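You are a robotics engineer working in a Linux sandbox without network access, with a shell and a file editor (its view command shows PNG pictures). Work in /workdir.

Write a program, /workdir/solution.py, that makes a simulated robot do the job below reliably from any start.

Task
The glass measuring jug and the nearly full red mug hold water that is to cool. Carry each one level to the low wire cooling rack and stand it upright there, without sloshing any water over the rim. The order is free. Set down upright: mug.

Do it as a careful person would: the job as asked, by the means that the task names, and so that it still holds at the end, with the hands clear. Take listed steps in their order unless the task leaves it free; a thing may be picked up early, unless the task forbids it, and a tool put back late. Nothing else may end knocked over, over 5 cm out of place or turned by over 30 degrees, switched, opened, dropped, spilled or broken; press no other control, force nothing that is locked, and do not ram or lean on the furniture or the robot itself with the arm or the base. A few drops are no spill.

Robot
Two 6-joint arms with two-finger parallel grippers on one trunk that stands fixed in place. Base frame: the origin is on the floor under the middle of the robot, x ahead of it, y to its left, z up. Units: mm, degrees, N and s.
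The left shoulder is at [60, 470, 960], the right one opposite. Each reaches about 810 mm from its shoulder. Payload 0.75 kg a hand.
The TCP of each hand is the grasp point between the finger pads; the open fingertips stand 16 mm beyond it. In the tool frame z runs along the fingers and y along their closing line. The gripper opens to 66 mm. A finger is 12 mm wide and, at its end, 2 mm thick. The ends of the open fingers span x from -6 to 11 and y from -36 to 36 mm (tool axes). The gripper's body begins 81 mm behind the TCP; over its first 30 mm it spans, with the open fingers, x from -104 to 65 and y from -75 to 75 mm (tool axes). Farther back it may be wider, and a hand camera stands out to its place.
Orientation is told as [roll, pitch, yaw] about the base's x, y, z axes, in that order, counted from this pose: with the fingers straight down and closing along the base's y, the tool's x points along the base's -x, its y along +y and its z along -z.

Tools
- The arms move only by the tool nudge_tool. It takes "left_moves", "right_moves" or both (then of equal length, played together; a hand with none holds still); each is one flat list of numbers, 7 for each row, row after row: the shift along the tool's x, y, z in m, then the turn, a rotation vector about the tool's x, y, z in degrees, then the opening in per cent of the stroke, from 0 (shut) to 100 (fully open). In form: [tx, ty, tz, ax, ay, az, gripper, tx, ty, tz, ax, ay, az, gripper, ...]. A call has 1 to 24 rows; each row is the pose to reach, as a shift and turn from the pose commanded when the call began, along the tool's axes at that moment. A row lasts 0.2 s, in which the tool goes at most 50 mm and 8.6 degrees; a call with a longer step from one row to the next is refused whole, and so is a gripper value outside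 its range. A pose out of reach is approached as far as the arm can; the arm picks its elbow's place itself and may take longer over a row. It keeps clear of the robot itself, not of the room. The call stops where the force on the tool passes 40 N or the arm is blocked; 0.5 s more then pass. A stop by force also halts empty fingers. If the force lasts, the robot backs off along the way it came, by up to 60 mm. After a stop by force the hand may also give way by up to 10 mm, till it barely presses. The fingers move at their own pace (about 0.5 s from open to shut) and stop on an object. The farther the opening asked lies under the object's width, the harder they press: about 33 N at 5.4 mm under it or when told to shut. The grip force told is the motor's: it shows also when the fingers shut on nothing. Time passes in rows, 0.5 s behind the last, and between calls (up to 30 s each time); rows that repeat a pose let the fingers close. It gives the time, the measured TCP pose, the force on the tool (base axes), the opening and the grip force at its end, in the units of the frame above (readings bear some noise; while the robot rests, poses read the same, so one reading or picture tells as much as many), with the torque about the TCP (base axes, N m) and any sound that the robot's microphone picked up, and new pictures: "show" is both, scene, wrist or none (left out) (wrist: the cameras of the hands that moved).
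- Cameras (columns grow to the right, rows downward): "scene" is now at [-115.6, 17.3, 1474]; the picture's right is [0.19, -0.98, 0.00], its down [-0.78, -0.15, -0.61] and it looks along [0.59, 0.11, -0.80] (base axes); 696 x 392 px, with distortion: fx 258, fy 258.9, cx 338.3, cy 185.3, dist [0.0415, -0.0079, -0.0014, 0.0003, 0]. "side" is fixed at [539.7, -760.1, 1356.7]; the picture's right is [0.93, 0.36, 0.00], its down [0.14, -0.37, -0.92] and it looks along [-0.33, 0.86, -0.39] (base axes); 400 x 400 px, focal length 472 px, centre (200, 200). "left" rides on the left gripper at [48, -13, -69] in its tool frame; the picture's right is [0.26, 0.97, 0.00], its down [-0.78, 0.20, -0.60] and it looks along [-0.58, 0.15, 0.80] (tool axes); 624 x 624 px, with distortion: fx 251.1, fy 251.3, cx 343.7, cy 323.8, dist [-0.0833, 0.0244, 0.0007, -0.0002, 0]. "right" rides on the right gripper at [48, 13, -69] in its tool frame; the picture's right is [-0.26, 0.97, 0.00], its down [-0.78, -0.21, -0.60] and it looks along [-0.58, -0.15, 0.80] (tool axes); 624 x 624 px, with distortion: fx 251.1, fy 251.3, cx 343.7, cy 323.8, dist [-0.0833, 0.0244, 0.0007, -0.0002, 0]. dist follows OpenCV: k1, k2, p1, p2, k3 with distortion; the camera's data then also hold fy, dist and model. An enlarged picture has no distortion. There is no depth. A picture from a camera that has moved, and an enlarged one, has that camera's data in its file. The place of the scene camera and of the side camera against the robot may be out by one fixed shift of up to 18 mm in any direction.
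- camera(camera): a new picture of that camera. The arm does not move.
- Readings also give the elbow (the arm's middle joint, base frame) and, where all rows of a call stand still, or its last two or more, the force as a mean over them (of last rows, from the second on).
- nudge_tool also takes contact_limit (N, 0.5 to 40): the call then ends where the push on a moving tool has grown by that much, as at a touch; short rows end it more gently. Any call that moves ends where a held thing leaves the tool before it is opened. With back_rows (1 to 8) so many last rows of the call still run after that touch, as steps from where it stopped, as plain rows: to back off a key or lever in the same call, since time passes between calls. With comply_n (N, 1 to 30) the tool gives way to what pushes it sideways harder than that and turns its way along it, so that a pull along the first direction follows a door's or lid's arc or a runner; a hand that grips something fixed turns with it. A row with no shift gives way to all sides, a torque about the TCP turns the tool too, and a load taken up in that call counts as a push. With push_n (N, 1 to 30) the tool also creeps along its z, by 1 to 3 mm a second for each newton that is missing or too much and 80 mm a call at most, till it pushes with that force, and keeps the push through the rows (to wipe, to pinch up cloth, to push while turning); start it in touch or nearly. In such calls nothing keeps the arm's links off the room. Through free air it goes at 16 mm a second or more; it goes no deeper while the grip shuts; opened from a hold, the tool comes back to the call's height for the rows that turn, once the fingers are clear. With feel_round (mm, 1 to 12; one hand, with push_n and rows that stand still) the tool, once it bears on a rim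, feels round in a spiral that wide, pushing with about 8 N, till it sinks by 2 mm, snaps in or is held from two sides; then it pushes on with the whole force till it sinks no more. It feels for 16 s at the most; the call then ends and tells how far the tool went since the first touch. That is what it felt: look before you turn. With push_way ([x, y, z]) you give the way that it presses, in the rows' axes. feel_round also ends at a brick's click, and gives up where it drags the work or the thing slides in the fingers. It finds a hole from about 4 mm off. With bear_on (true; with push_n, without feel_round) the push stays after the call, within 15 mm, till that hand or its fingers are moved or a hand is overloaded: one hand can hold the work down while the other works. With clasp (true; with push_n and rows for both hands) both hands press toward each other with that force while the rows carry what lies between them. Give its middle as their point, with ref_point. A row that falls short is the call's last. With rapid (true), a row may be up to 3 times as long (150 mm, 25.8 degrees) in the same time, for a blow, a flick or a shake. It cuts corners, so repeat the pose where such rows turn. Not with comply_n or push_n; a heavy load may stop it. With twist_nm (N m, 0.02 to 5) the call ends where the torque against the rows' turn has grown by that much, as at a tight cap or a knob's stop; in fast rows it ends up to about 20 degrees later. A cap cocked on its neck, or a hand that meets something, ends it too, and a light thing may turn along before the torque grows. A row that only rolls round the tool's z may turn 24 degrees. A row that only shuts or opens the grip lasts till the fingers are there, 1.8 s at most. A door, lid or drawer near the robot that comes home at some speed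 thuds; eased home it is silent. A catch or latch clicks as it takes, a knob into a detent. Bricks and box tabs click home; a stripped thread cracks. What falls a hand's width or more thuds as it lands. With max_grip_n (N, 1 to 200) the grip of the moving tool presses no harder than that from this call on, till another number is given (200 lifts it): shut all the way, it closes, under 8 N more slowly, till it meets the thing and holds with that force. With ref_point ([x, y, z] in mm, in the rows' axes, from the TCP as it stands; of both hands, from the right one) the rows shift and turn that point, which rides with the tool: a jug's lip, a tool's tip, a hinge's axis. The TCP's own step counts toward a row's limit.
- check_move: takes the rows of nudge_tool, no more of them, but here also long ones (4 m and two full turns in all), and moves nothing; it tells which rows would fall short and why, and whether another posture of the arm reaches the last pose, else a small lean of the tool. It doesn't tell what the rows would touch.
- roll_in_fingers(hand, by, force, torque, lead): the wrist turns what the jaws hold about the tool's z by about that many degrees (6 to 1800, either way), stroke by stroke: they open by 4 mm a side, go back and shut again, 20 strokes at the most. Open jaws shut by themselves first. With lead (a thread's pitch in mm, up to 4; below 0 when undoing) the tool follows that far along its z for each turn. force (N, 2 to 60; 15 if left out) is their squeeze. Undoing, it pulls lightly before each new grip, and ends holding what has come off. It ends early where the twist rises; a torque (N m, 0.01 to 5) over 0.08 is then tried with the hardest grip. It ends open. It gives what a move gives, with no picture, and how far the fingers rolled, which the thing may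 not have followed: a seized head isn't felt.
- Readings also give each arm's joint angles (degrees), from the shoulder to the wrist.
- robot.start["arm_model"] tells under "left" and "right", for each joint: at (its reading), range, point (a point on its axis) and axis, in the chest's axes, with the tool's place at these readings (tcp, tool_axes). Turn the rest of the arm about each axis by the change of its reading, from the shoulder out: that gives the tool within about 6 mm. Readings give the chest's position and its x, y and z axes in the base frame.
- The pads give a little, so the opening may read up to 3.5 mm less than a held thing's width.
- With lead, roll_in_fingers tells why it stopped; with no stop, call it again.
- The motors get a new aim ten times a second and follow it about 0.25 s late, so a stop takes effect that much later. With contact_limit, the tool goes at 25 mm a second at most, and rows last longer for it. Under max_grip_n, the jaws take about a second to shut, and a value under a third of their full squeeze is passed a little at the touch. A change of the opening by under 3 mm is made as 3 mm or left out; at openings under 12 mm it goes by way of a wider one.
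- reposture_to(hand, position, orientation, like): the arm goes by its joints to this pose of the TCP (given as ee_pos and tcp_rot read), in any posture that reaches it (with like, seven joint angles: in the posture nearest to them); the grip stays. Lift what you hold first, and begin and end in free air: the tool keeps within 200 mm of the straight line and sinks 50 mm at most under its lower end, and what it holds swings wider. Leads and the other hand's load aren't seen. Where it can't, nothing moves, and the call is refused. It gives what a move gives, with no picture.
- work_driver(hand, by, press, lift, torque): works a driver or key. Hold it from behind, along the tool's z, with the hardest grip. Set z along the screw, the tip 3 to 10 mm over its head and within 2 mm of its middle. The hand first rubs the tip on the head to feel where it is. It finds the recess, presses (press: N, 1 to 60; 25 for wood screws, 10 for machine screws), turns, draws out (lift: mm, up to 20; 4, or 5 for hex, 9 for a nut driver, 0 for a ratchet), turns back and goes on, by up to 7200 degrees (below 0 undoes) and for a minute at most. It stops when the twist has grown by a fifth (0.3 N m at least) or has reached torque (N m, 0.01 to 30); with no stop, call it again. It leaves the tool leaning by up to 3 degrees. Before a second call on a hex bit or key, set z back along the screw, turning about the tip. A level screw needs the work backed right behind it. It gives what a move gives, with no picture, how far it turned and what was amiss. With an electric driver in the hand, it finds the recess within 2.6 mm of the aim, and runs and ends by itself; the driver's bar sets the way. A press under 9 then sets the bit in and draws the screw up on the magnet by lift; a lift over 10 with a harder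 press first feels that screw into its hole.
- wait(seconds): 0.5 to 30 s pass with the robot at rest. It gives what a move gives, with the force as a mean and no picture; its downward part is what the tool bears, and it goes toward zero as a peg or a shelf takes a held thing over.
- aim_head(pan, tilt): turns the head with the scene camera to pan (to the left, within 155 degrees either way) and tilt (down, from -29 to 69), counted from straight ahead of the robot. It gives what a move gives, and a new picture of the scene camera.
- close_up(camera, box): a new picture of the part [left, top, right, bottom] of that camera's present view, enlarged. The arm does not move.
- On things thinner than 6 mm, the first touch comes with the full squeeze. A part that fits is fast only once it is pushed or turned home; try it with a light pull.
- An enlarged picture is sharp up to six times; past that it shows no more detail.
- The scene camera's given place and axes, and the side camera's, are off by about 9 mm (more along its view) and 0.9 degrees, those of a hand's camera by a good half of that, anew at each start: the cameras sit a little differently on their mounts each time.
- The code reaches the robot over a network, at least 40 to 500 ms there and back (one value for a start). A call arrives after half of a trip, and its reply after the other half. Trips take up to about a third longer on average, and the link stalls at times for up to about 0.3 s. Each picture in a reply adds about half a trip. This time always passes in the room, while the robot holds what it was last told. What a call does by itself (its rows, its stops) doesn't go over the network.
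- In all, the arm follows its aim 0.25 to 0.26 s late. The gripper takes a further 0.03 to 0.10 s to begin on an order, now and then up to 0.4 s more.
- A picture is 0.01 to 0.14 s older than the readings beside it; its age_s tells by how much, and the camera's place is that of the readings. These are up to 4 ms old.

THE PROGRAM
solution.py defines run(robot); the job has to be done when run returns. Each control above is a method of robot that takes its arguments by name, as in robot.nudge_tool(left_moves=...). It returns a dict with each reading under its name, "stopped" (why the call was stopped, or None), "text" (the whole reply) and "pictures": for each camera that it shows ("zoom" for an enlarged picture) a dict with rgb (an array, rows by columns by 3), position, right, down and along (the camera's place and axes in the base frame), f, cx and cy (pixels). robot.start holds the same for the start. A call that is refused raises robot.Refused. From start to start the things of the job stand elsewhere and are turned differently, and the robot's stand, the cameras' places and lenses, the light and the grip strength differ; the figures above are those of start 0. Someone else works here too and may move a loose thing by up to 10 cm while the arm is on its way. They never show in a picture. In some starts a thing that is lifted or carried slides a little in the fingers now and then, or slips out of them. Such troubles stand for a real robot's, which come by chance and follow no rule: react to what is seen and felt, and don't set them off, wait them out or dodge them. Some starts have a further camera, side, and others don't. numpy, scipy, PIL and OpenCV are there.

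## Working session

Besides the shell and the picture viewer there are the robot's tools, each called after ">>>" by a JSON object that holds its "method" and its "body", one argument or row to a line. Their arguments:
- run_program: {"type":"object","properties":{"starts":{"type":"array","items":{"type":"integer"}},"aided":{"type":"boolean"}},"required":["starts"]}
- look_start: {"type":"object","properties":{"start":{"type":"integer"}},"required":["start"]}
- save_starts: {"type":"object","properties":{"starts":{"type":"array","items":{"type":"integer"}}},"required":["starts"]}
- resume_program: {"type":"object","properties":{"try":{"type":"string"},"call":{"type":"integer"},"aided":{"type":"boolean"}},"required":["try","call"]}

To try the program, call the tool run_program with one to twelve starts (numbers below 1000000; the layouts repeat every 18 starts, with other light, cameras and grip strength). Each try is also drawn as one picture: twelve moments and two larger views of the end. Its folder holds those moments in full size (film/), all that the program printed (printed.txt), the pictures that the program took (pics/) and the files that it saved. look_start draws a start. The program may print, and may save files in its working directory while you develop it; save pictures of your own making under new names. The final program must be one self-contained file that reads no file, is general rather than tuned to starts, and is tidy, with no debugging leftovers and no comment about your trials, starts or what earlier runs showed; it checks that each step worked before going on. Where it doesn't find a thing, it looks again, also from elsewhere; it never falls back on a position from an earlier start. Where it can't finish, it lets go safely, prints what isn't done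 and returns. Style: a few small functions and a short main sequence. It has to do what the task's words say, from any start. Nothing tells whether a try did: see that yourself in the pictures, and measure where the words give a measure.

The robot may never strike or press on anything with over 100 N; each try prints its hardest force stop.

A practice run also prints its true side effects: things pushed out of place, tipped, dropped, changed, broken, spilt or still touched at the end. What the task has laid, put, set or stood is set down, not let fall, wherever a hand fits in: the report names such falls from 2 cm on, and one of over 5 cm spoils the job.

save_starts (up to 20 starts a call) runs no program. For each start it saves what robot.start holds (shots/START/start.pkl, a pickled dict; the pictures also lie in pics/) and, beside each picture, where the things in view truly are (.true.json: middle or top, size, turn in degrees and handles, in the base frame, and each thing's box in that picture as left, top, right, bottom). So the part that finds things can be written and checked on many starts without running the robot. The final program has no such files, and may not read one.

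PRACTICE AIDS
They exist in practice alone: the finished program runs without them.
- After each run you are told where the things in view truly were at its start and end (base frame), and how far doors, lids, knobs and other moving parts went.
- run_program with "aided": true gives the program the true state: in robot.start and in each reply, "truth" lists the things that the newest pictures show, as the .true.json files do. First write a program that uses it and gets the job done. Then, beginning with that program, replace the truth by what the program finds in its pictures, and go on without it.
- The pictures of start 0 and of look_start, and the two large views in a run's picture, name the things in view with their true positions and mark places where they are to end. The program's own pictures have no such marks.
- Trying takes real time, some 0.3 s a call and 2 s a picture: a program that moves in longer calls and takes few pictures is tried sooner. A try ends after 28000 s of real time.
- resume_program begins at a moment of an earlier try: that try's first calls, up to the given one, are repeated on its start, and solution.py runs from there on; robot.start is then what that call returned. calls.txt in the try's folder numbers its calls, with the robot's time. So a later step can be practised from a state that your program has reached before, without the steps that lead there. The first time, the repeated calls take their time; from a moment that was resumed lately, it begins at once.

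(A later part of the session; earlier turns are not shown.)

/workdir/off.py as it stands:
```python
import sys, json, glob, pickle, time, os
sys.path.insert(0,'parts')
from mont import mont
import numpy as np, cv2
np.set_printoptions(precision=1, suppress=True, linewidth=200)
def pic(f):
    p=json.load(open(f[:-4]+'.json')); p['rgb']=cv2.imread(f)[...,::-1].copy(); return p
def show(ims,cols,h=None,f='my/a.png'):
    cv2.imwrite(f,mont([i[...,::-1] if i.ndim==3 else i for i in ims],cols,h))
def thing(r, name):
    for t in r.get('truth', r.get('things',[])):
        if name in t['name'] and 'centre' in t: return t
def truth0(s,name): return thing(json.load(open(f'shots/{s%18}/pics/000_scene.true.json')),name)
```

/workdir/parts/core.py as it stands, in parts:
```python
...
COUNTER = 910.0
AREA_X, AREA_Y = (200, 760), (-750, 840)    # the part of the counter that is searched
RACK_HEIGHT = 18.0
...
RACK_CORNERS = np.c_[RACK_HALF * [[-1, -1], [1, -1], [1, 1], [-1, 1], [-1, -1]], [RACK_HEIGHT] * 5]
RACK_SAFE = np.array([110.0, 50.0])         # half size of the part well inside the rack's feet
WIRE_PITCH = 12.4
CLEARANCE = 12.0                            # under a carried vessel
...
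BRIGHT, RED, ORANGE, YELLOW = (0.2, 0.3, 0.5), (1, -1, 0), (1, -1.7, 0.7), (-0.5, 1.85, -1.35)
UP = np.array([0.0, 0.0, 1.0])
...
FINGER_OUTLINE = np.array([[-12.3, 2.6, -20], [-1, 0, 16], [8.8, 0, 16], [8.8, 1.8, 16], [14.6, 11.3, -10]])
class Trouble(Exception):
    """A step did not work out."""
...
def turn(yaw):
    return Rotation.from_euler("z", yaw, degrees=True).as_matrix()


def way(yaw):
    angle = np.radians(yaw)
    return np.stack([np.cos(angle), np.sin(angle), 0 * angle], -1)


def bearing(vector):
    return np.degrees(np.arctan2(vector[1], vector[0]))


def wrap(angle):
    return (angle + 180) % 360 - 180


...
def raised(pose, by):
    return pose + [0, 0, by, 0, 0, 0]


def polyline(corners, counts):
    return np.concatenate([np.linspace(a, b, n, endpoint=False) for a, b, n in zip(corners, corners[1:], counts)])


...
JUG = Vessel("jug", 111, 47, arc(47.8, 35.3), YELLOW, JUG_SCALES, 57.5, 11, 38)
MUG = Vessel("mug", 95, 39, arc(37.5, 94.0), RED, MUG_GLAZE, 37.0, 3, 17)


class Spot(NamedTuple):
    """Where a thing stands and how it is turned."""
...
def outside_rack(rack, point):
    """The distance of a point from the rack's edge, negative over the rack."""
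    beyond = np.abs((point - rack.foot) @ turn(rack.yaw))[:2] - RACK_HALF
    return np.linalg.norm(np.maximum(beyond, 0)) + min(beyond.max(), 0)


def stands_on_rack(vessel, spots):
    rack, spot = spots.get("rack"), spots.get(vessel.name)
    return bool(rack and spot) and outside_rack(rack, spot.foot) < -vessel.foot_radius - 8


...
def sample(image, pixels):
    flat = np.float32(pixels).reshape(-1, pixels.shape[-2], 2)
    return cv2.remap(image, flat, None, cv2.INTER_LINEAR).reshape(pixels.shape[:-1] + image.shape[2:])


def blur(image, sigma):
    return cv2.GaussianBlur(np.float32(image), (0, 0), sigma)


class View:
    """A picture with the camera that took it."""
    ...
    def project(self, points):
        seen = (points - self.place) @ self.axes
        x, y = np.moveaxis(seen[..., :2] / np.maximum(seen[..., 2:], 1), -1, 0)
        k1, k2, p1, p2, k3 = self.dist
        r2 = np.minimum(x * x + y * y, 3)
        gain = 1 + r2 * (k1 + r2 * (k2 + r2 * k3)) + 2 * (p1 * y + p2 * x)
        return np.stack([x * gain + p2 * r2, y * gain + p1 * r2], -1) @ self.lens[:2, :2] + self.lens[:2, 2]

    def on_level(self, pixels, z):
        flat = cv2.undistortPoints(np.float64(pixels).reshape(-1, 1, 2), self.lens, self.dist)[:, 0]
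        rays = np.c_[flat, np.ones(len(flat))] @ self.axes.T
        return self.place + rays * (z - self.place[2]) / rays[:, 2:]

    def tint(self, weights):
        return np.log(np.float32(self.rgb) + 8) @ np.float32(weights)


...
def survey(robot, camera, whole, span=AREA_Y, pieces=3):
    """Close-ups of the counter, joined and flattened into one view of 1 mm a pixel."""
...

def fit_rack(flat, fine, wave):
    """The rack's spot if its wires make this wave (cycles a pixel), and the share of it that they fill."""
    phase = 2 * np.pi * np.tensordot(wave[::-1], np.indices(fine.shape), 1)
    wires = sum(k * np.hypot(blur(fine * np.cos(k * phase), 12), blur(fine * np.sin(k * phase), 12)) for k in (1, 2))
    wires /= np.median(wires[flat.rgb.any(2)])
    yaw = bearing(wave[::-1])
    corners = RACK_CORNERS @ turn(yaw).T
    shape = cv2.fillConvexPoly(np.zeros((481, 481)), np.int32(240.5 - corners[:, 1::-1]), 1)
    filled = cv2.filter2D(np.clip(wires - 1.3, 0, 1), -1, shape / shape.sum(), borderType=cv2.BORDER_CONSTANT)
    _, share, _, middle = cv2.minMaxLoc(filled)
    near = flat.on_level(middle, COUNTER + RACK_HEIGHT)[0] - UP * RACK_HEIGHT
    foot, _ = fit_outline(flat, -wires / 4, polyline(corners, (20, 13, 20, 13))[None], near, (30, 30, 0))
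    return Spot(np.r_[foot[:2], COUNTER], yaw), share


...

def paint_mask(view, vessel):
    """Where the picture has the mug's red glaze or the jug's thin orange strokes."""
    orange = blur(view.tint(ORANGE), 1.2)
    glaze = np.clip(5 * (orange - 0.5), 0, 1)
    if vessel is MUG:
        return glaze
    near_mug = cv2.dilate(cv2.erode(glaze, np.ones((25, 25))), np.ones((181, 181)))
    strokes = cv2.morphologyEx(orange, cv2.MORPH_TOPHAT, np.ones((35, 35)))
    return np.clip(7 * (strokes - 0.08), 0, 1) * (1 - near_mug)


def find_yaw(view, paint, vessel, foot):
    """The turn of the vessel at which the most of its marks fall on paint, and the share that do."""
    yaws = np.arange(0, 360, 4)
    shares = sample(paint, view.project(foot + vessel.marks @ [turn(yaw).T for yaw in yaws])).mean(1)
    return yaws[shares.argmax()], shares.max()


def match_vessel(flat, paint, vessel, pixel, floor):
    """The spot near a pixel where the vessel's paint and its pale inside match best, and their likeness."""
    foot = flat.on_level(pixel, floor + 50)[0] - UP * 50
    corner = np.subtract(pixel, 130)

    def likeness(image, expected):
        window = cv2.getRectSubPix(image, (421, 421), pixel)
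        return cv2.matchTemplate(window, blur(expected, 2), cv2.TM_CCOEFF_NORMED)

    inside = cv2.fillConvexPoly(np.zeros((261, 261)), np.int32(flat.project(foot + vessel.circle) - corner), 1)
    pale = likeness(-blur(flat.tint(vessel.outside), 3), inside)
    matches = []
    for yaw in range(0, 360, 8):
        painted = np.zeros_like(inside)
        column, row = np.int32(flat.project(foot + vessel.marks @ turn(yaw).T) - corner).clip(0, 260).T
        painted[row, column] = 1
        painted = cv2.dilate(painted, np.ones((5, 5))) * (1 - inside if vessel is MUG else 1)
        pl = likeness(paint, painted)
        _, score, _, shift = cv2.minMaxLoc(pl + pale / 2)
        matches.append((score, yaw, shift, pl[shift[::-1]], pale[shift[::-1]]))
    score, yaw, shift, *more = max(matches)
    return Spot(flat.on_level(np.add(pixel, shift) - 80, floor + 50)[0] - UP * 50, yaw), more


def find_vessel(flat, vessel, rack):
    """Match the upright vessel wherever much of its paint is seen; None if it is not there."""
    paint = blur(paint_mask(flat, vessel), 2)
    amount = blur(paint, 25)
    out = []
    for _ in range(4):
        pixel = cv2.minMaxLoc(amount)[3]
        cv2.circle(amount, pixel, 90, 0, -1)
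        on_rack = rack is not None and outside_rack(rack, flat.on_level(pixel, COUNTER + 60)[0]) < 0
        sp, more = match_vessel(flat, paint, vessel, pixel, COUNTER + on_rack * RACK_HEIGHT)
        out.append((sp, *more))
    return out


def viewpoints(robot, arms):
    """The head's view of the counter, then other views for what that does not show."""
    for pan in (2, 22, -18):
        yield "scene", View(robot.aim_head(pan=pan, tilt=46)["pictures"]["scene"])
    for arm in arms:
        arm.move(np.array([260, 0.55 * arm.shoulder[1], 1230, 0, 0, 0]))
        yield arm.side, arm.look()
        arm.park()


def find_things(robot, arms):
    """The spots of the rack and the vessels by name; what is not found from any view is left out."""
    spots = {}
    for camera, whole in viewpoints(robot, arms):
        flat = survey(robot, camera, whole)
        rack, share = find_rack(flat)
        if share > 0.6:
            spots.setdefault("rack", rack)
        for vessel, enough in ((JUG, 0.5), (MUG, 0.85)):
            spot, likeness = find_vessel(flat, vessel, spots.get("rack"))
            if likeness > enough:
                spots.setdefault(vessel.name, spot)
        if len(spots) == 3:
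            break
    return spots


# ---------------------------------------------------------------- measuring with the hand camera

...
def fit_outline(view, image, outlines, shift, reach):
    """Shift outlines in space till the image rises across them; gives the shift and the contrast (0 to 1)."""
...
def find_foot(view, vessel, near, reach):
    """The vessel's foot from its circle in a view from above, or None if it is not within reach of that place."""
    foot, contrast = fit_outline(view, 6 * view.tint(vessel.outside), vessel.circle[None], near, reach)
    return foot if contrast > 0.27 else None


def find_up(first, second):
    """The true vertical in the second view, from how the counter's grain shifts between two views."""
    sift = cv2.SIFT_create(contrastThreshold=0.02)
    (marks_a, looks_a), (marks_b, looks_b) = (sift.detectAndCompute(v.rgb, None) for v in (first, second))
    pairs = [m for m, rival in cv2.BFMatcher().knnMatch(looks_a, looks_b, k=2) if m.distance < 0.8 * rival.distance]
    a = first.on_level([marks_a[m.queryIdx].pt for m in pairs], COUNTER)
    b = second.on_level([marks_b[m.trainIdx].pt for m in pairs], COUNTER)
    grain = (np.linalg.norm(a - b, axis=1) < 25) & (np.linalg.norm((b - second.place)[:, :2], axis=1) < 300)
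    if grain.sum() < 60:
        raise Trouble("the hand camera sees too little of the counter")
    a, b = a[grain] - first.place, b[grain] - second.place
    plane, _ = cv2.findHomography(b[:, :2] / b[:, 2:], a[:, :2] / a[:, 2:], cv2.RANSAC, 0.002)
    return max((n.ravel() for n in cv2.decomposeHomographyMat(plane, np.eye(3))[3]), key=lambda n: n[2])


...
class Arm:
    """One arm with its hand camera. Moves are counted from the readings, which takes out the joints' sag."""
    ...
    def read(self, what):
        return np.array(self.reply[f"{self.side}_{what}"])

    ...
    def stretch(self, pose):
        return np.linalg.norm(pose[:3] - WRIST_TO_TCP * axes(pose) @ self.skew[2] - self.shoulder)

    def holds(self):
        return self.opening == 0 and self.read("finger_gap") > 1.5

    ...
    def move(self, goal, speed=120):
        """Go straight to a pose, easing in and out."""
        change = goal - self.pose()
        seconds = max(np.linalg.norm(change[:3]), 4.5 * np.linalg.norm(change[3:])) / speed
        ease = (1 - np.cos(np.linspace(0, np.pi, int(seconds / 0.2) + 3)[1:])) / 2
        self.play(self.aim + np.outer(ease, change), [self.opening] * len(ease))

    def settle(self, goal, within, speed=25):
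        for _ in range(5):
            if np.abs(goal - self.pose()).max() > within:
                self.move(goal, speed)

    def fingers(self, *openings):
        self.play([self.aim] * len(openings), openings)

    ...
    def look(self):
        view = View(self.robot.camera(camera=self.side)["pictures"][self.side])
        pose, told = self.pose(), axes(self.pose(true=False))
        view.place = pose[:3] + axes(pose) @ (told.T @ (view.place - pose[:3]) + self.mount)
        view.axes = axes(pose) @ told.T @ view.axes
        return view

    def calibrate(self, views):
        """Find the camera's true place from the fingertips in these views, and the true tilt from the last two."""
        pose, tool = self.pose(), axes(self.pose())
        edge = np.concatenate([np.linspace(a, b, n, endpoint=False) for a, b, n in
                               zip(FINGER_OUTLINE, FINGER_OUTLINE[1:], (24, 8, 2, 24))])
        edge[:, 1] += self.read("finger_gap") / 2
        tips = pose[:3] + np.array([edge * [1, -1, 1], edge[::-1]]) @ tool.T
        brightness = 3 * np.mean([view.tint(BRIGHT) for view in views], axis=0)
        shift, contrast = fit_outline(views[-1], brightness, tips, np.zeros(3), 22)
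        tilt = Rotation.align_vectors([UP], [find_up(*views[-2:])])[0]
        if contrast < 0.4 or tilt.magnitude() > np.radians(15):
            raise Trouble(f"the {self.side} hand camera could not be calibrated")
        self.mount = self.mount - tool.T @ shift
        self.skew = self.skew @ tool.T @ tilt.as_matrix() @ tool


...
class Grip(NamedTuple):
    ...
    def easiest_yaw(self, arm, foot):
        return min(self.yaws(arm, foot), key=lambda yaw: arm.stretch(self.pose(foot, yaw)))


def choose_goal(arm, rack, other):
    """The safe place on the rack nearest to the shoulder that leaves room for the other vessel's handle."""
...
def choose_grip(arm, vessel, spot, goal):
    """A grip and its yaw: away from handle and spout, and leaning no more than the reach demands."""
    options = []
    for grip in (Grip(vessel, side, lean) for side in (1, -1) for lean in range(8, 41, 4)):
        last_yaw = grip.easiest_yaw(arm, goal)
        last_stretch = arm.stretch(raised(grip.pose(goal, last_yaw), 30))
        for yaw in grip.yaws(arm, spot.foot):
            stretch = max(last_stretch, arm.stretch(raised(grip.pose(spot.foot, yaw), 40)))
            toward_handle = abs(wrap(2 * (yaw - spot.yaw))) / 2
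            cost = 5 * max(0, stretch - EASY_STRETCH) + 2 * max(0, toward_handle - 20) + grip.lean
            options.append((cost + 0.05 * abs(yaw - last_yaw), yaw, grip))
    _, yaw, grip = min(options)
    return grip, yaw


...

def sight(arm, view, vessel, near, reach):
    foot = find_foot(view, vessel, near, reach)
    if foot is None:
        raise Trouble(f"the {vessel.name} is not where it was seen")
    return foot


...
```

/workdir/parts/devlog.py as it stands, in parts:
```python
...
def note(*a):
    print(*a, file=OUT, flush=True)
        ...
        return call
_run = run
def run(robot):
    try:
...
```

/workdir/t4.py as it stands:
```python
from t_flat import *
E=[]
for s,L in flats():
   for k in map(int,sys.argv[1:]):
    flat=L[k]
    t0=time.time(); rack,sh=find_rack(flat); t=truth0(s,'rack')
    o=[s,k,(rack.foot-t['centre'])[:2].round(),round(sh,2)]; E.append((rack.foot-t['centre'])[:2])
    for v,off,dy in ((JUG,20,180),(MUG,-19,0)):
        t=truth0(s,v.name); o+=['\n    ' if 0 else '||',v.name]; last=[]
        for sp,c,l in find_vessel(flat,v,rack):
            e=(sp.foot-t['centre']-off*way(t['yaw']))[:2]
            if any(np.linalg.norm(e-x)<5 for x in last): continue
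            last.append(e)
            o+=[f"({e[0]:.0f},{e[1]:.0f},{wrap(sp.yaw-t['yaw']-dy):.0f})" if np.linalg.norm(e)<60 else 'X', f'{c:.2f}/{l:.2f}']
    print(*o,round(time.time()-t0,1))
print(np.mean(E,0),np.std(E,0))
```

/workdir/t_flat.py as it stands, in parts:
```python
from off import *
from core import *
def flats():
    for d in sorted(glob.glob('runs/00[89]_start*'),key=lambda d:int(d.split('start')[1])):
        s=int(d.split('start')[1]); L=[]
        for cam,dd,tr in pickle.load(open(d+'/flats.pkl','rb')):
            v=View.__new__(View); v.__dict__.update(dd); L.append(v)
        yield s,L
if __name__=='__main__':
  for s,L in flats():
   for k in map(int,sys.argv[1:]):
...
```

View /workdir/my/a.png

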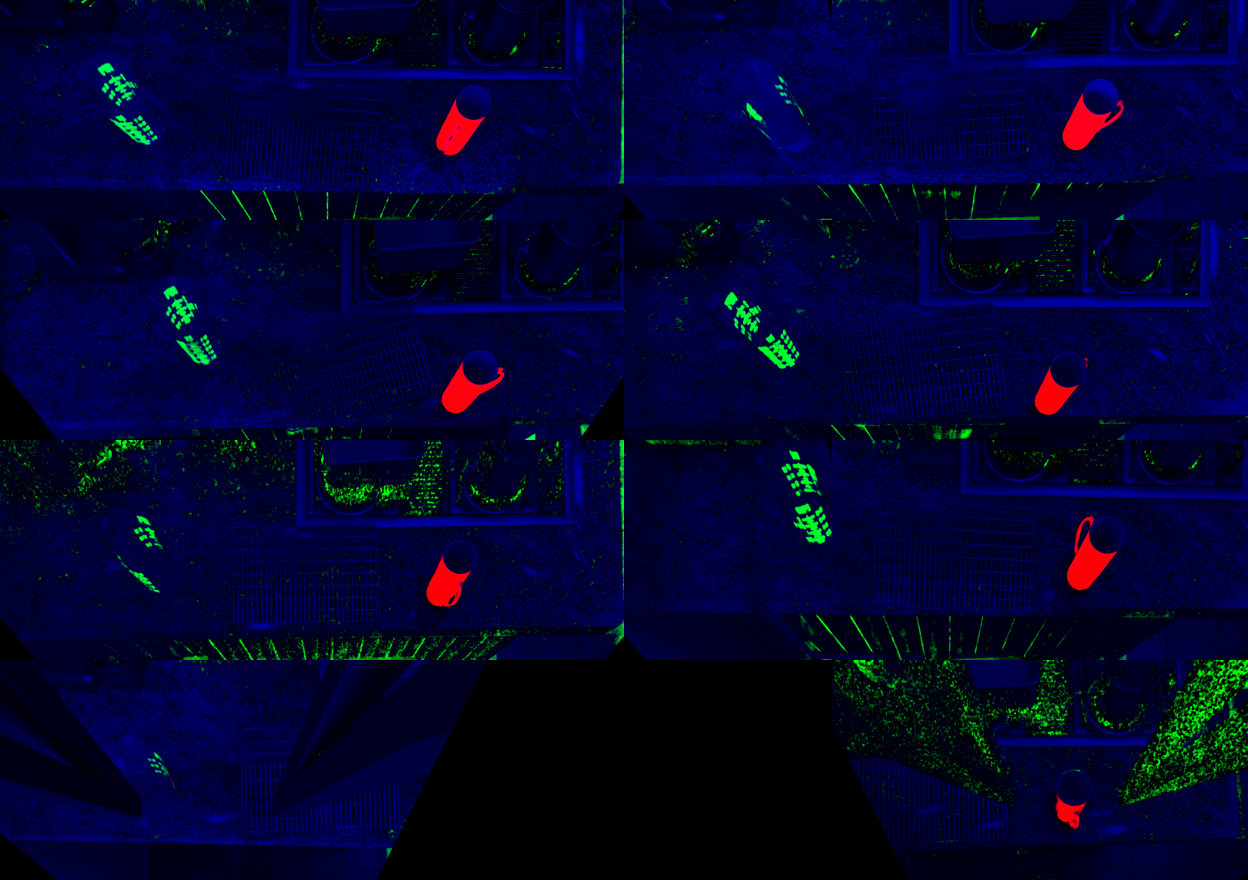

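```bash
cd /workdir && python3 - <<'EOF'
s=open('parts/core.py').read()
s=s.replace('''    return np.clip(7 * (strokes - 0.08), 0, 1) * (1 - near_mug)
''','''    lit = blur(view.rgb[..., 0], 1.2) > 0.6 * np.percentile(view.rgb[..., 0], 85)
    return np.clip(7 * (strokes - 0.1), 0, 1) * lit * (1 - near_mug)
''')
s=s.replace("glaze = np.clip(5 * (orange - 0.5), 0, 1)","glaze = np.clip(5 * (orange - 0.45), 0, 1)")
open('parts/core.py','w').write(s)
EOF
sed -i "s/for v,off,dy in ((JUG,20,180),(MUG,-19,0)):/for v,off,dy in ((JUG,20,180),(MUG,-19,0))[:int(os.environ.get('N',2))]:/" t4.py; N=1 python3 t4.py 0 1 3
```

```text
0 0 [ 3. -3.] 0.91 || jug (3,-15,-2) 0.67/0.45 X 0.22/0.40 X 0.31/-0.04 2.4
0 1 [ 1. -3.] 0.9 || jug (-0,-15,-2) 0.68/0.44 X 0.34/0.25 X 0.35/0.13 2.5
0 3 [  6. -13.] 0.8 || jug (27,-12,6) 0.41/0.30 X 0.33/0.19 X 0.36/0.20 2.1
1 0 [-20.   4.] 0.98 || jug (-25,-7,0) 0.67/0.38 (3,41,-176) 0.25/0.50 1.9
1 1 [-14.  10.] 0.99 || jug (-25,-5,0) 0.67/0.42 X 0.19/0.08 X 0.42/0.09 2.2
1 3 [-14.  25.] 0.86 || jug (-7,20,8) 0.68/0.26 X 0.45/0.38 2.5
2 0 [-1. -3.] 0.97 || jug (-6,6,4) 0.69/0.44 X 0.22/0.27 X 0.34/0.20 1.9
2 1 [-1. -3.] 0.96 || jug (-5,8,4) 0.69/0.44 X 0.38/0.15 X 0.39/0.28 1.9
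2 3 [-8.  6.] 0.64 || jug (-1,-7,4) 0.69/0.40 X 0.47/0.13 X 0.54/0.24 1.9
3 0 [-6.  3.] 0.96 || jug (2,10,-3) 0.62/0.36 X 0.28/0.11 2.0
3 1 [-6.  3.] 0.95 || jug (2,8,-3) 0.63/0.40 X 0.27/0.21 2.0
3 3 [ 5. 10.] 0.8 || jug (7,4,-3) 0.64/0.35 (8,9,-3) 0.61/0.33 X 0.30/0.22 X 0.31/0.27 2.3
4 0 [ 4. 23.] 0.9 || jug (-6,12,-4) 0.62/0.50 X 0.15/0.27 1.9
4 1 [ 7. 24.] 0.9 || jug (-4,14,-4) 0.64/0.51 X 0.16/0.12 1.8
4 3 [-80.  35.] 0.76 || jug (-2,17,-4) 0.60/0.27 X 0.30/0.24 X 0.31/0.17 1.8
5 0 [ 1. 14.] 0.97 || jug (-6,11,-6) 0.65/0.51 X 0.29/0.28 2.2
5 1 [-0. 24.] 0.97 || jug (-6,14,-6) 0.67/0.52 X 0.37/0.14 2.1
5 3 [ -0. -16.] 0.86 || jug (-10,-14,-22) 0.56/0.43 (5,-18,-6) 0.60/0.49 X 0.55/0.05 X 0.31/0.18 1.7
6 0 [ 21. -18.] 0.88 || jug (51,3,19) 0.51/0.41 (55,10,11) 0.53/0.41 X 0.38/0.27 1.7
6 1 [ 22. -10.] 0.88 || jug (53,13,11) 0.51/0.41 X 0.43/0.15 X 0.56/0.41 X 0.33/0.11 1.9
6 3 [-16. 167.] 0.65 || jug (21,26,-165) 0.48/0.26 X 0.30/0.20 X 0.17/0.33 (-7,5,-157) 0.39/0.30 1.7
7 0 [ 9. -1.] 0.97 || jug (-3,-21,5) 0.73/0.51 X 0.36/0.17 X 0.34/0.29 1.7
7 1 [9. 8.] 0.98 || jug (1,-8,5) 0.73/0.51 X 0.38/0.17 1.8
7 3 [ 6. 67.] 0.61 || jug (-7,-19,-3) 0.66/0.49 X 0.45/0.10 X 0.30/0.19 1.7
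8 0 [-8. 16.] 0.97 || jug (-25,13,2) 0.67/0.29 X 0.35/0.26 X 0.45/0.25 1.9
8 1 [-5. 18.] 0.96 || jug (-22,16,2) 0.65/0.31 X 0.37/0.21 1.9
8 3 [-25. 224.] 0.7 || jug (10,32,2) 0.65/0.26 (26,43,2) 0.55/0.24 X 0.37/0.22 1.9
9 0 [ -2. -22.] 0.99 || jug (-11,-24,-7) 0.60/0.53 X 0.34/0.20 2.1
9 1 [  3. -23.] 0.99 || jug (-8,-24,-7) 0.61/0.55 X 0.40/0.13 1.8
9 3 [-15. -33.] 0.82 || jug (-7,-31,-7) 0.65/0.37 X 0.56/-0.04 (-18,-31,1) 0.69/0.38 X 0.31/0.21 1.9
10 0 [ 5. -7.] 0.98 || jug (7,-15,2) 0.71/0.46 X 0.34/0.15 1.9
10 1 [ 3. -6.] 0.96 || jug (3,-18,2) 0.70/0.48 X 0.34/0.17 2.4
10 3 [34.  1.] 0.9 || jug X 0.47/0.29 (19,2,-174) 0.42/0.30 (14,-5,2) 0.48/0.31 X 0.36/0.22 1.9
11 0 [ 6. -1.] 0.93 || jug (-7,-13,2) 0.59/0.43 X 0.33/0.10 X 0.33/0.22 1.8
11 1 [10. -2.] 0.93 || jug (-4,-11,2) 0.56/0.45 X 0.37/0.21 X 0.49/0.26 1.9
11 3 [-70. -21.] 0.87 || jug (-12,-17,2) 0.60/0.42 X 0.37/0.22 X 0.28/0.16 2.0
12 0 [-10. -11.] 0.95 || jug (-27,-11,-7) 0.49/0.53 X 0.23/0.27 X 0.31/0.15 2.0
12 1 [ -3. -15.] 0.94 || jug (-19,-9,-7) 0.47/0.52 X 0.14/0.31 X 0.23/0.12 2.5
12 3 [-64.  -2.] 0.67 || jug X 0.65/0.35 X 0.47/0.31 X 0.36/0.15 X 0.32/0.04 2.1
13 0 [15. 10.] 1.0 || jug (17,28,1) 0.59/0.34 X 0.28/0.39 2.2
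13 1 [6. 9.] 1.0 || jug (10,25,1) 0.61/0.35 X 0.27/0.40 2.4
13 3 [ 19. -10.] 0.88 || jug (26,5,1) 0.64/0.24 X 0.57/0.31 X 0.36/0.24 2.4
14 0 [-18.  15.] 0.87 || jug X 0.23/-0.04 (-19,12,10) 0.54/0.47 X 0.23/0.14 X 0.31/0.30 2.0
14 1 [-19.  16.] 0.87 || jug (-21,9,10) 0.54/0.47 (-37,-7,10) 0.62/0.53 X 0.38/0.19 X 0.36/0.02 2.5
14 3 [-27. -13.] 0.69 || jug (-4,-5,2) 0.60/0.26 (-16,-16,2) 0.51/0.32 X 0.29/0.20 2.6
15 0 [ 5. 15.] 0.94 || jug (-3,12,7) 0.60/0.47 X 0.38/0.24 X 0.37/0.25 2.5
15 1 [ 7. 17.] 0.94 || jug (-0,14,7) 0.60/0.47 X 0.38/0.16 2.5
15 3 [ -7. -24.] 0.75 || jug (-4,-21,-1) 0.65/0.42 X 0.30/0.19 1.9
16 0 [24. 16.] 0.99 || jug (24,12,2) 0.63/0.43 X 0.37/0.25 X 0.33/0.44 1.7
16 1 [17. 22.] 0.99 || jug (16,16,2) 0.64/0.47 X 0.31/0.02 X 0.32/0.44 2.3
16 3 [-13.  -2.] 0.95 || jug (13,-3,2) 0.64/0.17 X 0.20/0.28 2.6
17 0 [-7. 18.] 0.95 || jug (4,17,-173) 0.49/0.36 (8,26,3) 0.52/0.37 X 0.36/-0.00 1.8
17 1 [-10.  13.] 0.92 || jug (8,17,3) 0.54/0.39 X 0.48/0.16 X 0.32/0.13 1.8
17 3 [-138.   67.] 0.62 || jug (16,13,3) 0.54/0.53 X 0.46/0.26 1.9
19 0 [-15.  12.] 0.95 || jug (-20,-13,0) 0.67/0.48 (4,34,-8) 0.26/0.47 X 0.45/0.05 1.9
19 1 [-14.   6.] 0.95 || jug (-21,-19,0) 0.66/0.50 X 0.27/0.29 X 0.45/0.13 2.0
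19 3 [-10.   8.] 0.92 || jug (1,1,0) 0.70/0.12 X 0.54/0.25 X 0.31/0.37 1.8
22 0 [14. 23.] 0.94 || jug (19,19,-4) 0.64/0.48 X 0.33/0.25 2.1
22 1 [ 4. 24.] 0.92 || jug (10,19,-4) 0.64/0.50 X 0.26/-0.03 X 0.18/0.23 2.5
22 3 [-118.   39.] 0.75 || jug (-3,25,-4) 0.63/0.25 X 0.46/0.30 X 0.49/0.27 2.1
24 0 [ 10. -11.] 0.9 || jug (30,9,19) 0.53/0.38 X 0.32/0.22 (11,6,3) 0.42/0.47 2.4
24 1 [ 14. -13.] 0.9 || jug (34,10,19) 0.53/0.38 (37,14,11) 0.57/0.38 (16,7,3) 0.44/0.47 X 0.40/-0.11 2.3
24 3 [ -1. -21.] 0.75 || jug (35,22,-165) 0.52/0.38 X 0.46/-0.07 X 0.30/0.18 2.4
26 0 [ 7. -3.] 0.96 || jug (-2,-15,2) 0.66/0.40 X 0.37/0.12 X 0.42/0.21 1.9
26 1 [ 6. -0.] 0.96 || jug (-3,-11,2) 0.66/0.40 X 0.42/0.16 X 0.37/0.15 1.8
26 3 [23. 43.] 0.73 || jug (22,50,2) 0.60/0.32 X 0.35/0.20 1.8
[-6.7 11.2] [28.9 38.1]
```

```bash
cd /workdir && cat > t6.py <<'EOF'
from t_flat import *
o=[]
for s,L in flats():
  for k in (0,1,2):
    flat=L[k]; B=flat.tint(BRIGHT); fine=np.clip(B-blur(B,5),-.4,.4)
    power=np.abs(np.fft.rfft2(fine,(2048,2048)))
    waves=np.concatenate([way(np.arange(-90,90,.25))[:,:2]/p for p in np.arange(11.6,13.4,.05)])
    sc=np.prod([power[tuple(np.int32(np.round(2048*h*waves[:,::-1].T)))] for h in (1,2)],0)
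    w=waves[sc.argmax()]; far=np.abs(wrap(2*(bearing(waves.T)-bearing(w))))/2>15
    o.append(f"{s}:{wrap(2*(bearing(w[::-1])-truth0(s,'rack')['yaw']))/2:.0f}/{sc.max()/sc[far].max():.0f}")
print(*o)
EOF
python3 t6.py
```

```text
0:-1/5 0:-1/7 0:-1/8 1:2/9 1:1/11 1:2/12 2:-0/9 2:-0/8 2:-0/13 3:0/12 3:0/17 3:0/11 4:1/4 4:1/4 4:1/6 5:0/11 5:0/13 5:0/12 6:0/3 6:1/3 6:0/4 7:-0/16 7:-0/18 7:-0/25 8:2/5 8:2/11 8:2/13 9:0/8 9:0/17 9:0/21 10:-0/16 10:-0/20 10:-0/19 11:-0/6 11:0/11 11:0/8 12:-0/8 12:-0/10 12:-1/10 13:1/8 13:0/14 13:1/11 14:0/5 14:1/8 14:0/13 15:1/4 15:1/6 15:1/7 16:0/13 16:0/16 16:1/16 17:0/9 17:0/13 17:0/14 19:0/10 19:0/18 19:0/19 22:0/4 22:0/5 22:0/4 24:1/4 24:1/4 24:1/4 26:0/12 26:0/24 26:0/27
```

```bash
cd /workdir && python3 - <<'EOF'
s=open('parts/core.py').read()
s=s.replace("AREA_X, AREA_Y = (200, 760)","AREA_X, AREA_Y = (200, 840)")
s=s.replace("WIRE_PITCH = 12.4","WIRE_PITCH = 12.5")
a=s.index('def fit_rack('); b=s.index('def paint_mask(')
s=s[:a]+'''def wire_strength(flat):
    """How strongly each pixel shows the rack's evenly spaced wires, and the yaw across them."""
    fine = np.clip(flat.tint(BRIGHT) - blur(flat.tint(BRIGHT), 5), -0.4, 0.4)
    power = np.abs(np.fft.rfft2(fine, (2048, 2048)))
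    waves = np.concatenate([way(np.arange(0, 180, 0.25))[:, :2] / (scale * WIRE_PITCH)
                            for scale in np.arange(0.93, 1.07, 0.004)])
    wave = waves[np.prod([power[tuple(np.int32(np.rint(2048 * k * waves.T)))] for k in (1, 2)], 0).argmax()]
    phase = 2 * np.pi * np.tensordot(wave, np.indices(fine.shape), 1)
    wires = sum(k * np.hypot(blur(fine * np.cos(k * phase), 12), blur(fine * np.sin(k * phase), 12)) for k in (1, 2))
    return wires / np.median(wires[wires > 0.001]), bearing(wave)


def find_rack(flat, before):
    """The rectangle that the wires fill. The spot seen before is kept unless another fits clearly better."""
    wires, yaw = wire_strength(flat)
    corners = RACK_CORNERS @ turn(yaw).T
    shape = cv2.fillConvexPoly(np.zeros((481, 481)), np.int32(240.5 - corners[:, 1::-1]), 1)
    filled = cv2.filter2D(np.clip(wires - 1.3, 0, 1), -1, shape / shape.sum(), borderType=cv2.BORDER_CONSTANT)
    _, share, _, middle = cv2.minMaxLoc(filled)
    enough = sample(filled, flat.project(before.foot + [UP * RACK_HEIGHT]))[0] + 0.07 if before else 0.8
    if share < max(enough, 0.6):
        return before
    near = flat.on_level(middle, COUNTER + RACK_HEIGHT)[0] - UP * RACK_HEIGHT
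    foot, _ = fit_outline(flat, -wires / 4, polyline(corners, (20, 13, 20, 13))[None], near, (30, 30, 0))
    return Spot(np.r_[foot[:2], COUNTER], yaw)


'''+s[b:]
a=s.index('def find_yaw('); b=s.index('def viewpoints(')
s=s[:a]+'''def match_vessel(flat, paint, vessel, pixel, floor):
    """The spot near a pixel where the vessel's paint and its pale inside match best, and their likeness."""
    foot = flat.on_level(pixel, floor + 50)[0] - UP * 50
    corner = np.subtract(pixel, 130)

    def likeness(image, expected):
        window = cv2.getRectSubPix(image, (421, 421), pixel)
        return cv2.matchTemplate(window, blur(expected, 2), cv2.TM_CCOEFF_NORMED)

    inside = cv2.fillConvexPoly(np.zeros((261, 261)), np.int32(flat.project(foot + vessel.circle) - corner), 1)
    pale = likeness(-blur(flat.tint(vessel.outside), 3), inside)
    matches = []
    for yaw in range(0, 360, 8):
        painted = np.zeros_like(inside)
        column, row = np.int32(flat.project(foot + vessel.marks @ turn(yaw).T) - corner).clip(0, 260).T
        painted[row, column] = 1
        painted = cv2.dilate(painted, np.ones((5, 5))) * (1 - inside if vessel is MUG else 1)
        _, score, _, shift = cv2.minMaxLoc(likeness(paint, painted) + pale / 2)
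        matches.append((score, yaw, shift))
    score, yaw, shift = max(matches)
    return Spot(flat.on_level(np.add(pixel, shift) - 80, floor + 50)[0] - UP * 50, yaw), score


def find_vessel(flat, vessel, rack):
    """Match the upright vessel wherever much of its paint is seen; None if it is not there."""
    paint = paint_mask(flat, vessel)
    amount = blur(paint, 25)
    for _ in range(5):
        _, most, _, pixel = cv2.minMaxLoc(amount)
        cv2.circle(amount, pixel, 60, 0, -1)
        on_rack = bool(rack) and outside_rack(rack, flat.on_level(pixel, COUNTER + 60)[0]) < 0
        spot, likeness = match_vessel(flat, paint, vessel, pixel, COUNTER + on_rack * RACK_HEIGHT)
        if most > 0.04 and likeness > (0.6 if vessel is JUG else 0.92):
            return spot
    return None


'''+s[b:]
s=s.replace("        return glaze\n","        return blur(glaze, 2)\n").replace("    return np.clip(7 * (strokes - 0.1), 0, 1) * lit * (1 - near_mug)","    return blur(np.clip(7 * (strokes - 0.1), 0, 1) * lit * (1 - near_mug), 2)")
a=s.index('def find_things('); b=s.index('# ---------------------------------------------------------------- measuring')
s=s[:a]+'''def find_things(robot, arms, rack):
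    """The rack's spot, and the vessels' spots by name; None for what no view shows."""
    spots = {vessel.name: None for vessel in VESSELS}
    for camera, whole in viewpoints(robot, arms):
        flat = survey(robot, camera, whole)
        if camera == "scene" or not rack:
            rack = find_rack(flat, rack)
        for vessel in VESSELS:
            spots[vessel.name] = spots[vessel.name] or find_vessel(flat, vessel, rack)
        if rack and all(spots.values()):
            break
    return rack, spots


'''+s[b:]
s=s.replace('''MUG_GLAZE, 37.0, 3, 17)
''','''MUG_GLAZE, 37.0, 3, 17)
VESSELS = (JUG, MUG)
''')
s=s.replace('''def stands_on_rack(vessel, spots):
    rack, spot = spots.get("rack"), spots.get(vessel.name)
''','''def stands_on(rack, vessel, spot):
''')
s=s.replace('''def find_up(''','''def find_yaw(view, vessel, foot):
    """The vessel's turn in a view from above: that at which the most of its marks fall on paint."""
    paint = paint_mask(view, vessel)
    return max(range(0, 360, 4), key=lambda yaw: sample(paint, view.project(foot + vessel.marks @ turn(yaw).T)).sum())


def find_up(''',1)
s=s.replace('''        edge = np.concatenate([np.linspace(a, b, n, endpoint=False) for a, b, n in
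                               zip(FINGER_OUTLINE, FINGER_OUTLINE[1:], (24, 8, 2, 24))])
        edge[:, 1] += self.read("finger_gap") / 2
''','''        edge = polyline(FINGER_OUTLINE, (24, 8, 2, 24)) + [0, self.read("finger_gap") / 2, 0]
''')
s=s.replace("    _, yaw, grip = min(options)\n","    _, yaw, grip = min(options, key=lambda option: option[0])\n")
s=s.replace("RACK_SAFE = np.array([110.0, 50.0]) ","RACK_SAFE = np.array([105.0, 45.0]) ")
a=s.index('def sight(')
s=s[:a]+'''def sight(view, vessel, near, reach):
    foot = find_foot(view, vessel, near, reach)
    if foot is None:
        raise Trouble(f"the {vessel.name} is not where it was seen")
    return foot


def look_down(arm, grip, foot, yaw, height):
    """The view with the hand camera over the vessel's middle."""
    arm.move(np.r_[foot + turn(yaw) @ [0.3 * height, -10 * grip.side, grip.vessel.height + height], yaw, 0, 25])
    return arm.look()


def inspect(arm, vessel, spot, goal):
    """Look at the vessel from above, choose the grip and calibrate the hand in the posture for it."""
    views = [arm.look()]
    grip, yaw = choose_grip(arm, vessel, spot, goal)
    view = look_down(arm, grip, spot.foot, yaw, 135)
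    foot = sight(view, vessel, spot.foot, (80, 80, 16))
    grip, yaw = choose_grip(arm, vessel, Spot(foot, find_yaw(view, vessel, foot)), goal)
    arm.calibrate(views + [look_down(arm, grip, foot, yaw, height) for height in (135, 55)])
    return grip, sight(arm.look(), vessel, foot, (50, 50, 30)), yaw


def pinch(arm, grip, foot, yaw):
    """Come down astride the wall by sight and close gently; gives the vessel's foot."""
    for height in (grip.vessel.depth + 20, grip.vessel.depth - 6):
        arm.settle(raised(grip.pose(foot, yaw), height), 6, 50)
        foot = sight(arm.look(), grip.vessel, foot, 12)
    arm.settle(grip.pose(foot, yaw), 1.2)
    if np.abs(arm.pose() - grip.pose(foot, yaw)).max() > 5:
        raise Trouble(f"the fingers did not get astride the {grip.vessel.name}'s wall")
    arm.fingers(45, 40, 35, 30, 25, 20, 15, 10, 0, 0)
    if not 2 < arm.read("finger_gap") < 9:
        raise Trouble(f"the fingers did not close on the {grip.vessel.name}'s wall")
    held = find_foot(arm.look(), grip.vessel, foot, 8)
    return foot if held is None else held


def carry(arm, head, grip, foot, yaw, rack, other):
    """Lift the vessel and bring it level over the rack in short, smooth legs, watching it and the rack."""
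    vessel = grip.vessel
    counter = foot[2] - (RACK_HEIGHT if outside_rack(rack, foot) < 0 else 0)
    seat = arm.pose() - grip.pose(foot, yaw)
    slid = 0.0
    for _ in range(30):
        goal = choose_goal(arm, rack, other)
        left = np.linalg.norm((goal - foot)[:2])
        if left < 1:
            return
        share = 1 / np.ceil(left / 50)
        ahead = foot + share * (goal - foot)
        near_rack = min(outside_rack(rack, foot), outside_rack(rack, ahead)) < vessel.foot_radius + 30
        foot[2] = ahead[2] = counter + near_rack * RACK_HEIGHT + CLEARANCE + slid
        if arm.pose()[2] < (grip.pose(foot, yaw) + seat)[2] - 4:
            arm.settle(grip.pose(foot, yaw) + seat, 3, 20)
        foot, yaw = ahead, yaw + share * (grip.easiest_yaw(arm, goal) - yaw)
        arm.move(grip.pose(foot, yaw) + seat, 35)
        if not arm.holds():
            raise Trouble(f"the {vessel.name} left the fingers")
        expected = foot + (arm.pose() - grip.pose(foot, yaw) - seat)[:3]
        held = find_foot(arm.look(), vessel, expected - UP * slid, 12)
        slid = slid if held is None else max(0.0, expected[2] - held[2])
        rack = find_rack(survey(arm.robot, "scene", head, round(rack.foot[1]) + np.array([-340, 340]), 1), rack)
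    raise Trouble(f"the {vessel.name} did not get to the rack")


def set_down(arm):
    """Lower in small steps till the vessel bears on what is under it and the hand no longer follows."""
    pose = arm.pose()
    heights = [pose[2]] * 3
    for _ in range(30):
        arm.move(raised(pose, heights[-1] - 3 - pose[2]), 10)
        heights.append(arm.pose()[2])
        stalled = heights[-3] - heights[-1] < 1.5
        if stalled and (heights[0] - heights[-1] > 4 or heights[-1] - arm.aim[2] > 14):
            return


def let_go(arm, vessel):
    """Stand down what the hand holds, open slowly and draw the fingers straight up out of it."""
    if arm.holds():
        set_down(arm)
        arm.fingers(15, 20, 25, 30, 40, 50)
    clear = COUNTER + RACK_HEIGHT + vessel.height + 32
    if arm.pose()[2] < clear:
        arm.settle(raised(arm.pose(), clear - arm.pose()[2]), 6, 40)


def transfer(arm, vessel, spot, rack, other):
    head = View(arm.robot.camera(camera="scene")["pictures"]["scene"])
    grip, foot, yaw = inspect(arm, vessel, spot, choose_goal(arm, rack, other))
    carry(arm, head, grip, pinch(arm, grip, foot, yaw), yaw, rack, other)


def attempt(step, arm, *args):
    """Run a step and tell what went wrong in it, if anything."""
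    try:
        step(arm, *args)
    except (Trouble, arm.robot.Refused) as trouble:
        print(f"{step.__name__}: {trouble}")


def run(robot):
    arms, rack = [Arm(robot, "left"), Arm(robot, "right")], None
    for tries_left in range(8, -1, -1):
        for arm in arms:
            attempt(Arm.park, arm)
        rack, spots = find_things(robot, arms, rack)
        waiting = [vessel for vessel in VESSELS if not stands_on(rack, vessel, spots[vessel.name])]
        vessel = next((vessel for vessel in waiting if spots[vessel.name]), None)
        if not (vessel and rack and tries_left):
            break
        spot = spots.pop(vessel.name)
        arm = min(arms, key=lambda arm: np.linalg.norm(spot.foot - arm.shoulder))
        attempt(transfer, arm, vessel, spot, rack, *spots.values())
        attempt(let_go, arm, vessel)
    for vessel in waiting:
        print(f"Not done: the {vessel.name} is not seen standing on the rack.")
'''
open('parts/core.py','w').write(s)
d=open('parts/devlog.py').read()
d=d.replace("_run = run\n",'''def spy(name, fmt):
    f = globals()[name]
    def call(*a, **k):
        r = f(*a, **k)
        note('   ', name, *fmt(r, *a))
        return r
    call.__name__ = name
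    globals()[name] = call
spy('fit_outline', lambda r, v, im, o, near, reach: (r[0], 'd', r[0] - near, f'c {r[1]:.2f}'))
spy('find_rack', lambda r, f, b: (r, 'kept' if r is b else 'NEW') if r is not b else ('kept',))
spy('match_vessel', lambda r, f, p, v, *a: (v.name, r[0].foot, r[0].yaw, round(r[1], 2)))
spy('find_yaw', lambda r, *a: (r,))
spy('find_up', lambda r, *a: (np.degrees(r[:2]),))
spy('choose_grip', lambda r, arm, v, sp, goal: (r[0].side, 'lean', r[0].lean, 'yaw', round(r[1]), 'goal', goal, 'stretch', round(arm.stretch(r[0].pose(sp.foot, r[1]))), round(arm.stretch(r[0].pose(goal, r[0].easiest_yaw(arm, goal))))))
_run = run
''',1)
open('parts/devlog.py','w').write(d)
EOF
cat parts/core.py parts/devlog.py > solution.py; cat > t4.py <<'EOF'
from t_flat import *
for s,L in flats():
    flat=L[0]; rack=find_rack(flat,None); t=truth0(s,'rack')
    o=[s,(rack.foot-t['centre'])[:2].round(), round(wrap(2*(rack.yaw-t['yaw']))/2), find_rack(L[1],rack) is rack]
    for v,off,dy in ((JUG,20,180),(MUG,-19,0)):
        t=truth0(s,v.name); sp=find_vessel(flat,v,rack); e=(sp.foot-t['centre']-off*way(t['yaw']))[:2]
        o+=[f"({e[0]:.0f},{e[1]:.0f},{wrap(sp.yaw-t['yaw']-dy):.0f})"]
    print(*o)
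EOF
python3 t4.py
```

```text
0 [ 3. -2.] 0 True (3,-15,-2) (-5,-13,13)
1 [-22.   5.] 1 True (-25,-7,0) (-14,18,-5)
2 [-0. -3.] 0 True (-6,6,4) (-3,-1,-34)
3 [-5.  3.] 0 True (2,10,-3) (-4,-8,165)
4 [ 5. 23.] 1 True (-6,12,-4) (7,15,-5)
5 [ 1. 14.] 0 True (-6,11,-6) (-1,22,-1)
6 [ 22. -18.] 0 True (51,3,19) (23,-13,1)
7 [ 9. -1.] 0 True (-3,-21,5) (11,-5,6)
8 [-8. 16.] 2 True (-25,13,2) (-5,22,4)
9 [ -2. -21.] 0 True (-11,-24,-7) (-1,-10,-176)
10 [ 5. -7.] 0 True (7,-15,2) (-6,-2,-116)
11 [ 7. -2.] 0 True (-7,-13,2) (8,-5,6)
12 [-10. -11.] 0 True (-27,-11,-7) (-4,-7,-1)
13 [15. 10.] 0 True (17,28,1) (15,5,-160)
14 [-18.  15.] 1 True (-19,12,10) (-19,23,-2)
15 [ 5. 15.] 1 True (-3,12,7) (9,2,5)
16 [23. 15.] 0 True (24,12,2) (22,14,1)
17 [-7. 19.] 0 True (4,17,-173) (-6,2,-3)
19 [-14.  12.] 0 True (-20,-13,0) (-19,5,-5)
22 [14. 23.] 0 False (19,19,-4) (10,15,-5)
24 [ 10. -10.] 1 True (30,9,19) (17,-9,1)
26 [ 8. -2.] 0 True (-2,-15,2) (-0,4,4)
```

>>> {"method": "run_program", "body": {
  "starts": [0,3],
  "aided": true
}}

```text
start 0: the program ran to its end; ended at 165 s after 121 calls; force stops 0; side effects: mug tipped; spilled 238 ml or g; something was spilt; picture: runs/010_start0/film.png
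truly, at the start (base frame, mm): glass measuring jug middle [439.0, 465.0, 965.0], turned 78.0 degrees; cooling rack top [429.0, 82.0, 928.0], turned -94.0 degrees; mug middle [408.0, -295.0, 957.0], turned 147.0 degrees; cooling rack middle [429.0, 82.0, 919.0], turned -94.0 degrees
truly, at the end (base frame, mm): glass measuring jug middle [388.0, 181.0, 983.0], turned 60.0 degrees; cooling rack top [429.0, 82.0, 928.0], turned -94.0 degrees; mug middle [366.0, -168.0, 946.0], turned -172.0 degrees
truly, parts that move: stand mixer whisk turns from 0 (shut) to 360 (open) degrees: 0 at the start, 0 to 0 on the way, 0 at the end; stand mixer speed dial turns from 0 (shut) to 180 (open) degrees: 0 at the start, 0 to 0 on the way, 0 at the end; near left burner knob turns from 0 (shut) to 200 (open) degrees: 0 at the start, 0 to 0 on the way, 0 at the end; near right burner knob turns from 0 (shut) to 200 (open) degrees: 0 at the start, 0 to 0 on the way, 0 at the end
transfer: stopped in row 8 (right hand): the held thing left the tool; the commanded pose is now the measured one
Not done: the mug is not seen standing on the rack.

start 3: the program ran to its end; ended at 187 s after 117 calls; force stops 0; side effects: none; picture: runs/010_start3/film.png
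truly, at the start (base frame, mm): glass measuring jug middle [392.0, 449.0, 965.0], turned 135.0 degrees; cooling rack top [403.0, 30.0, 928.0], turned -87.0 degrees; mug middle [467.0, -265.0, 957.0], turned -5.0 degrees; cooling rack middle [403.0, 30.0, 919.0], turned -87.0 degrees
truly, at the end (base frame, mm): glass measuring jug middle [341.0, 122.0, 983.0], turned 69.0 degrees; cooling rack top [403.0, 30.0, 928.0], turned -87.0 degrees; mug middle [379.0, -77.0, 975.0], turned -39.0 degrees; clear bowl cover middle [710.0, 591.0, 1142.0], turned -90.0 degrees; stand mixer whisk middle [710.0, 597.0, 1314.0], turned to 0.0 degrees (shut 0.0, open 360.0); near left burner knob middle [621.0, -619.0, 926.0], turned to 0.0 degrees (shut 0.0, open 200.0)
truly, parts that move: stand mixer whisk turns from 0 (shut) to 360 (open) degrees: 0 at the start, 0 to 0 on the way, 0 at the end; near left burner knob turns from 0 (shut) to 200 (open) degrees: 0 at the start, 0 to 0 on the way, 0 at the end; stand mixer speed dial turns from 0 (shut) to 180 (open) degrees: 0 at the start, 0 to 0 on the way, 0 at the end; near right burner knob turns from 0 (shut) to 200 (open) degrees: 0 at the start, 0 to 0 on the way, 0 at the end
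```

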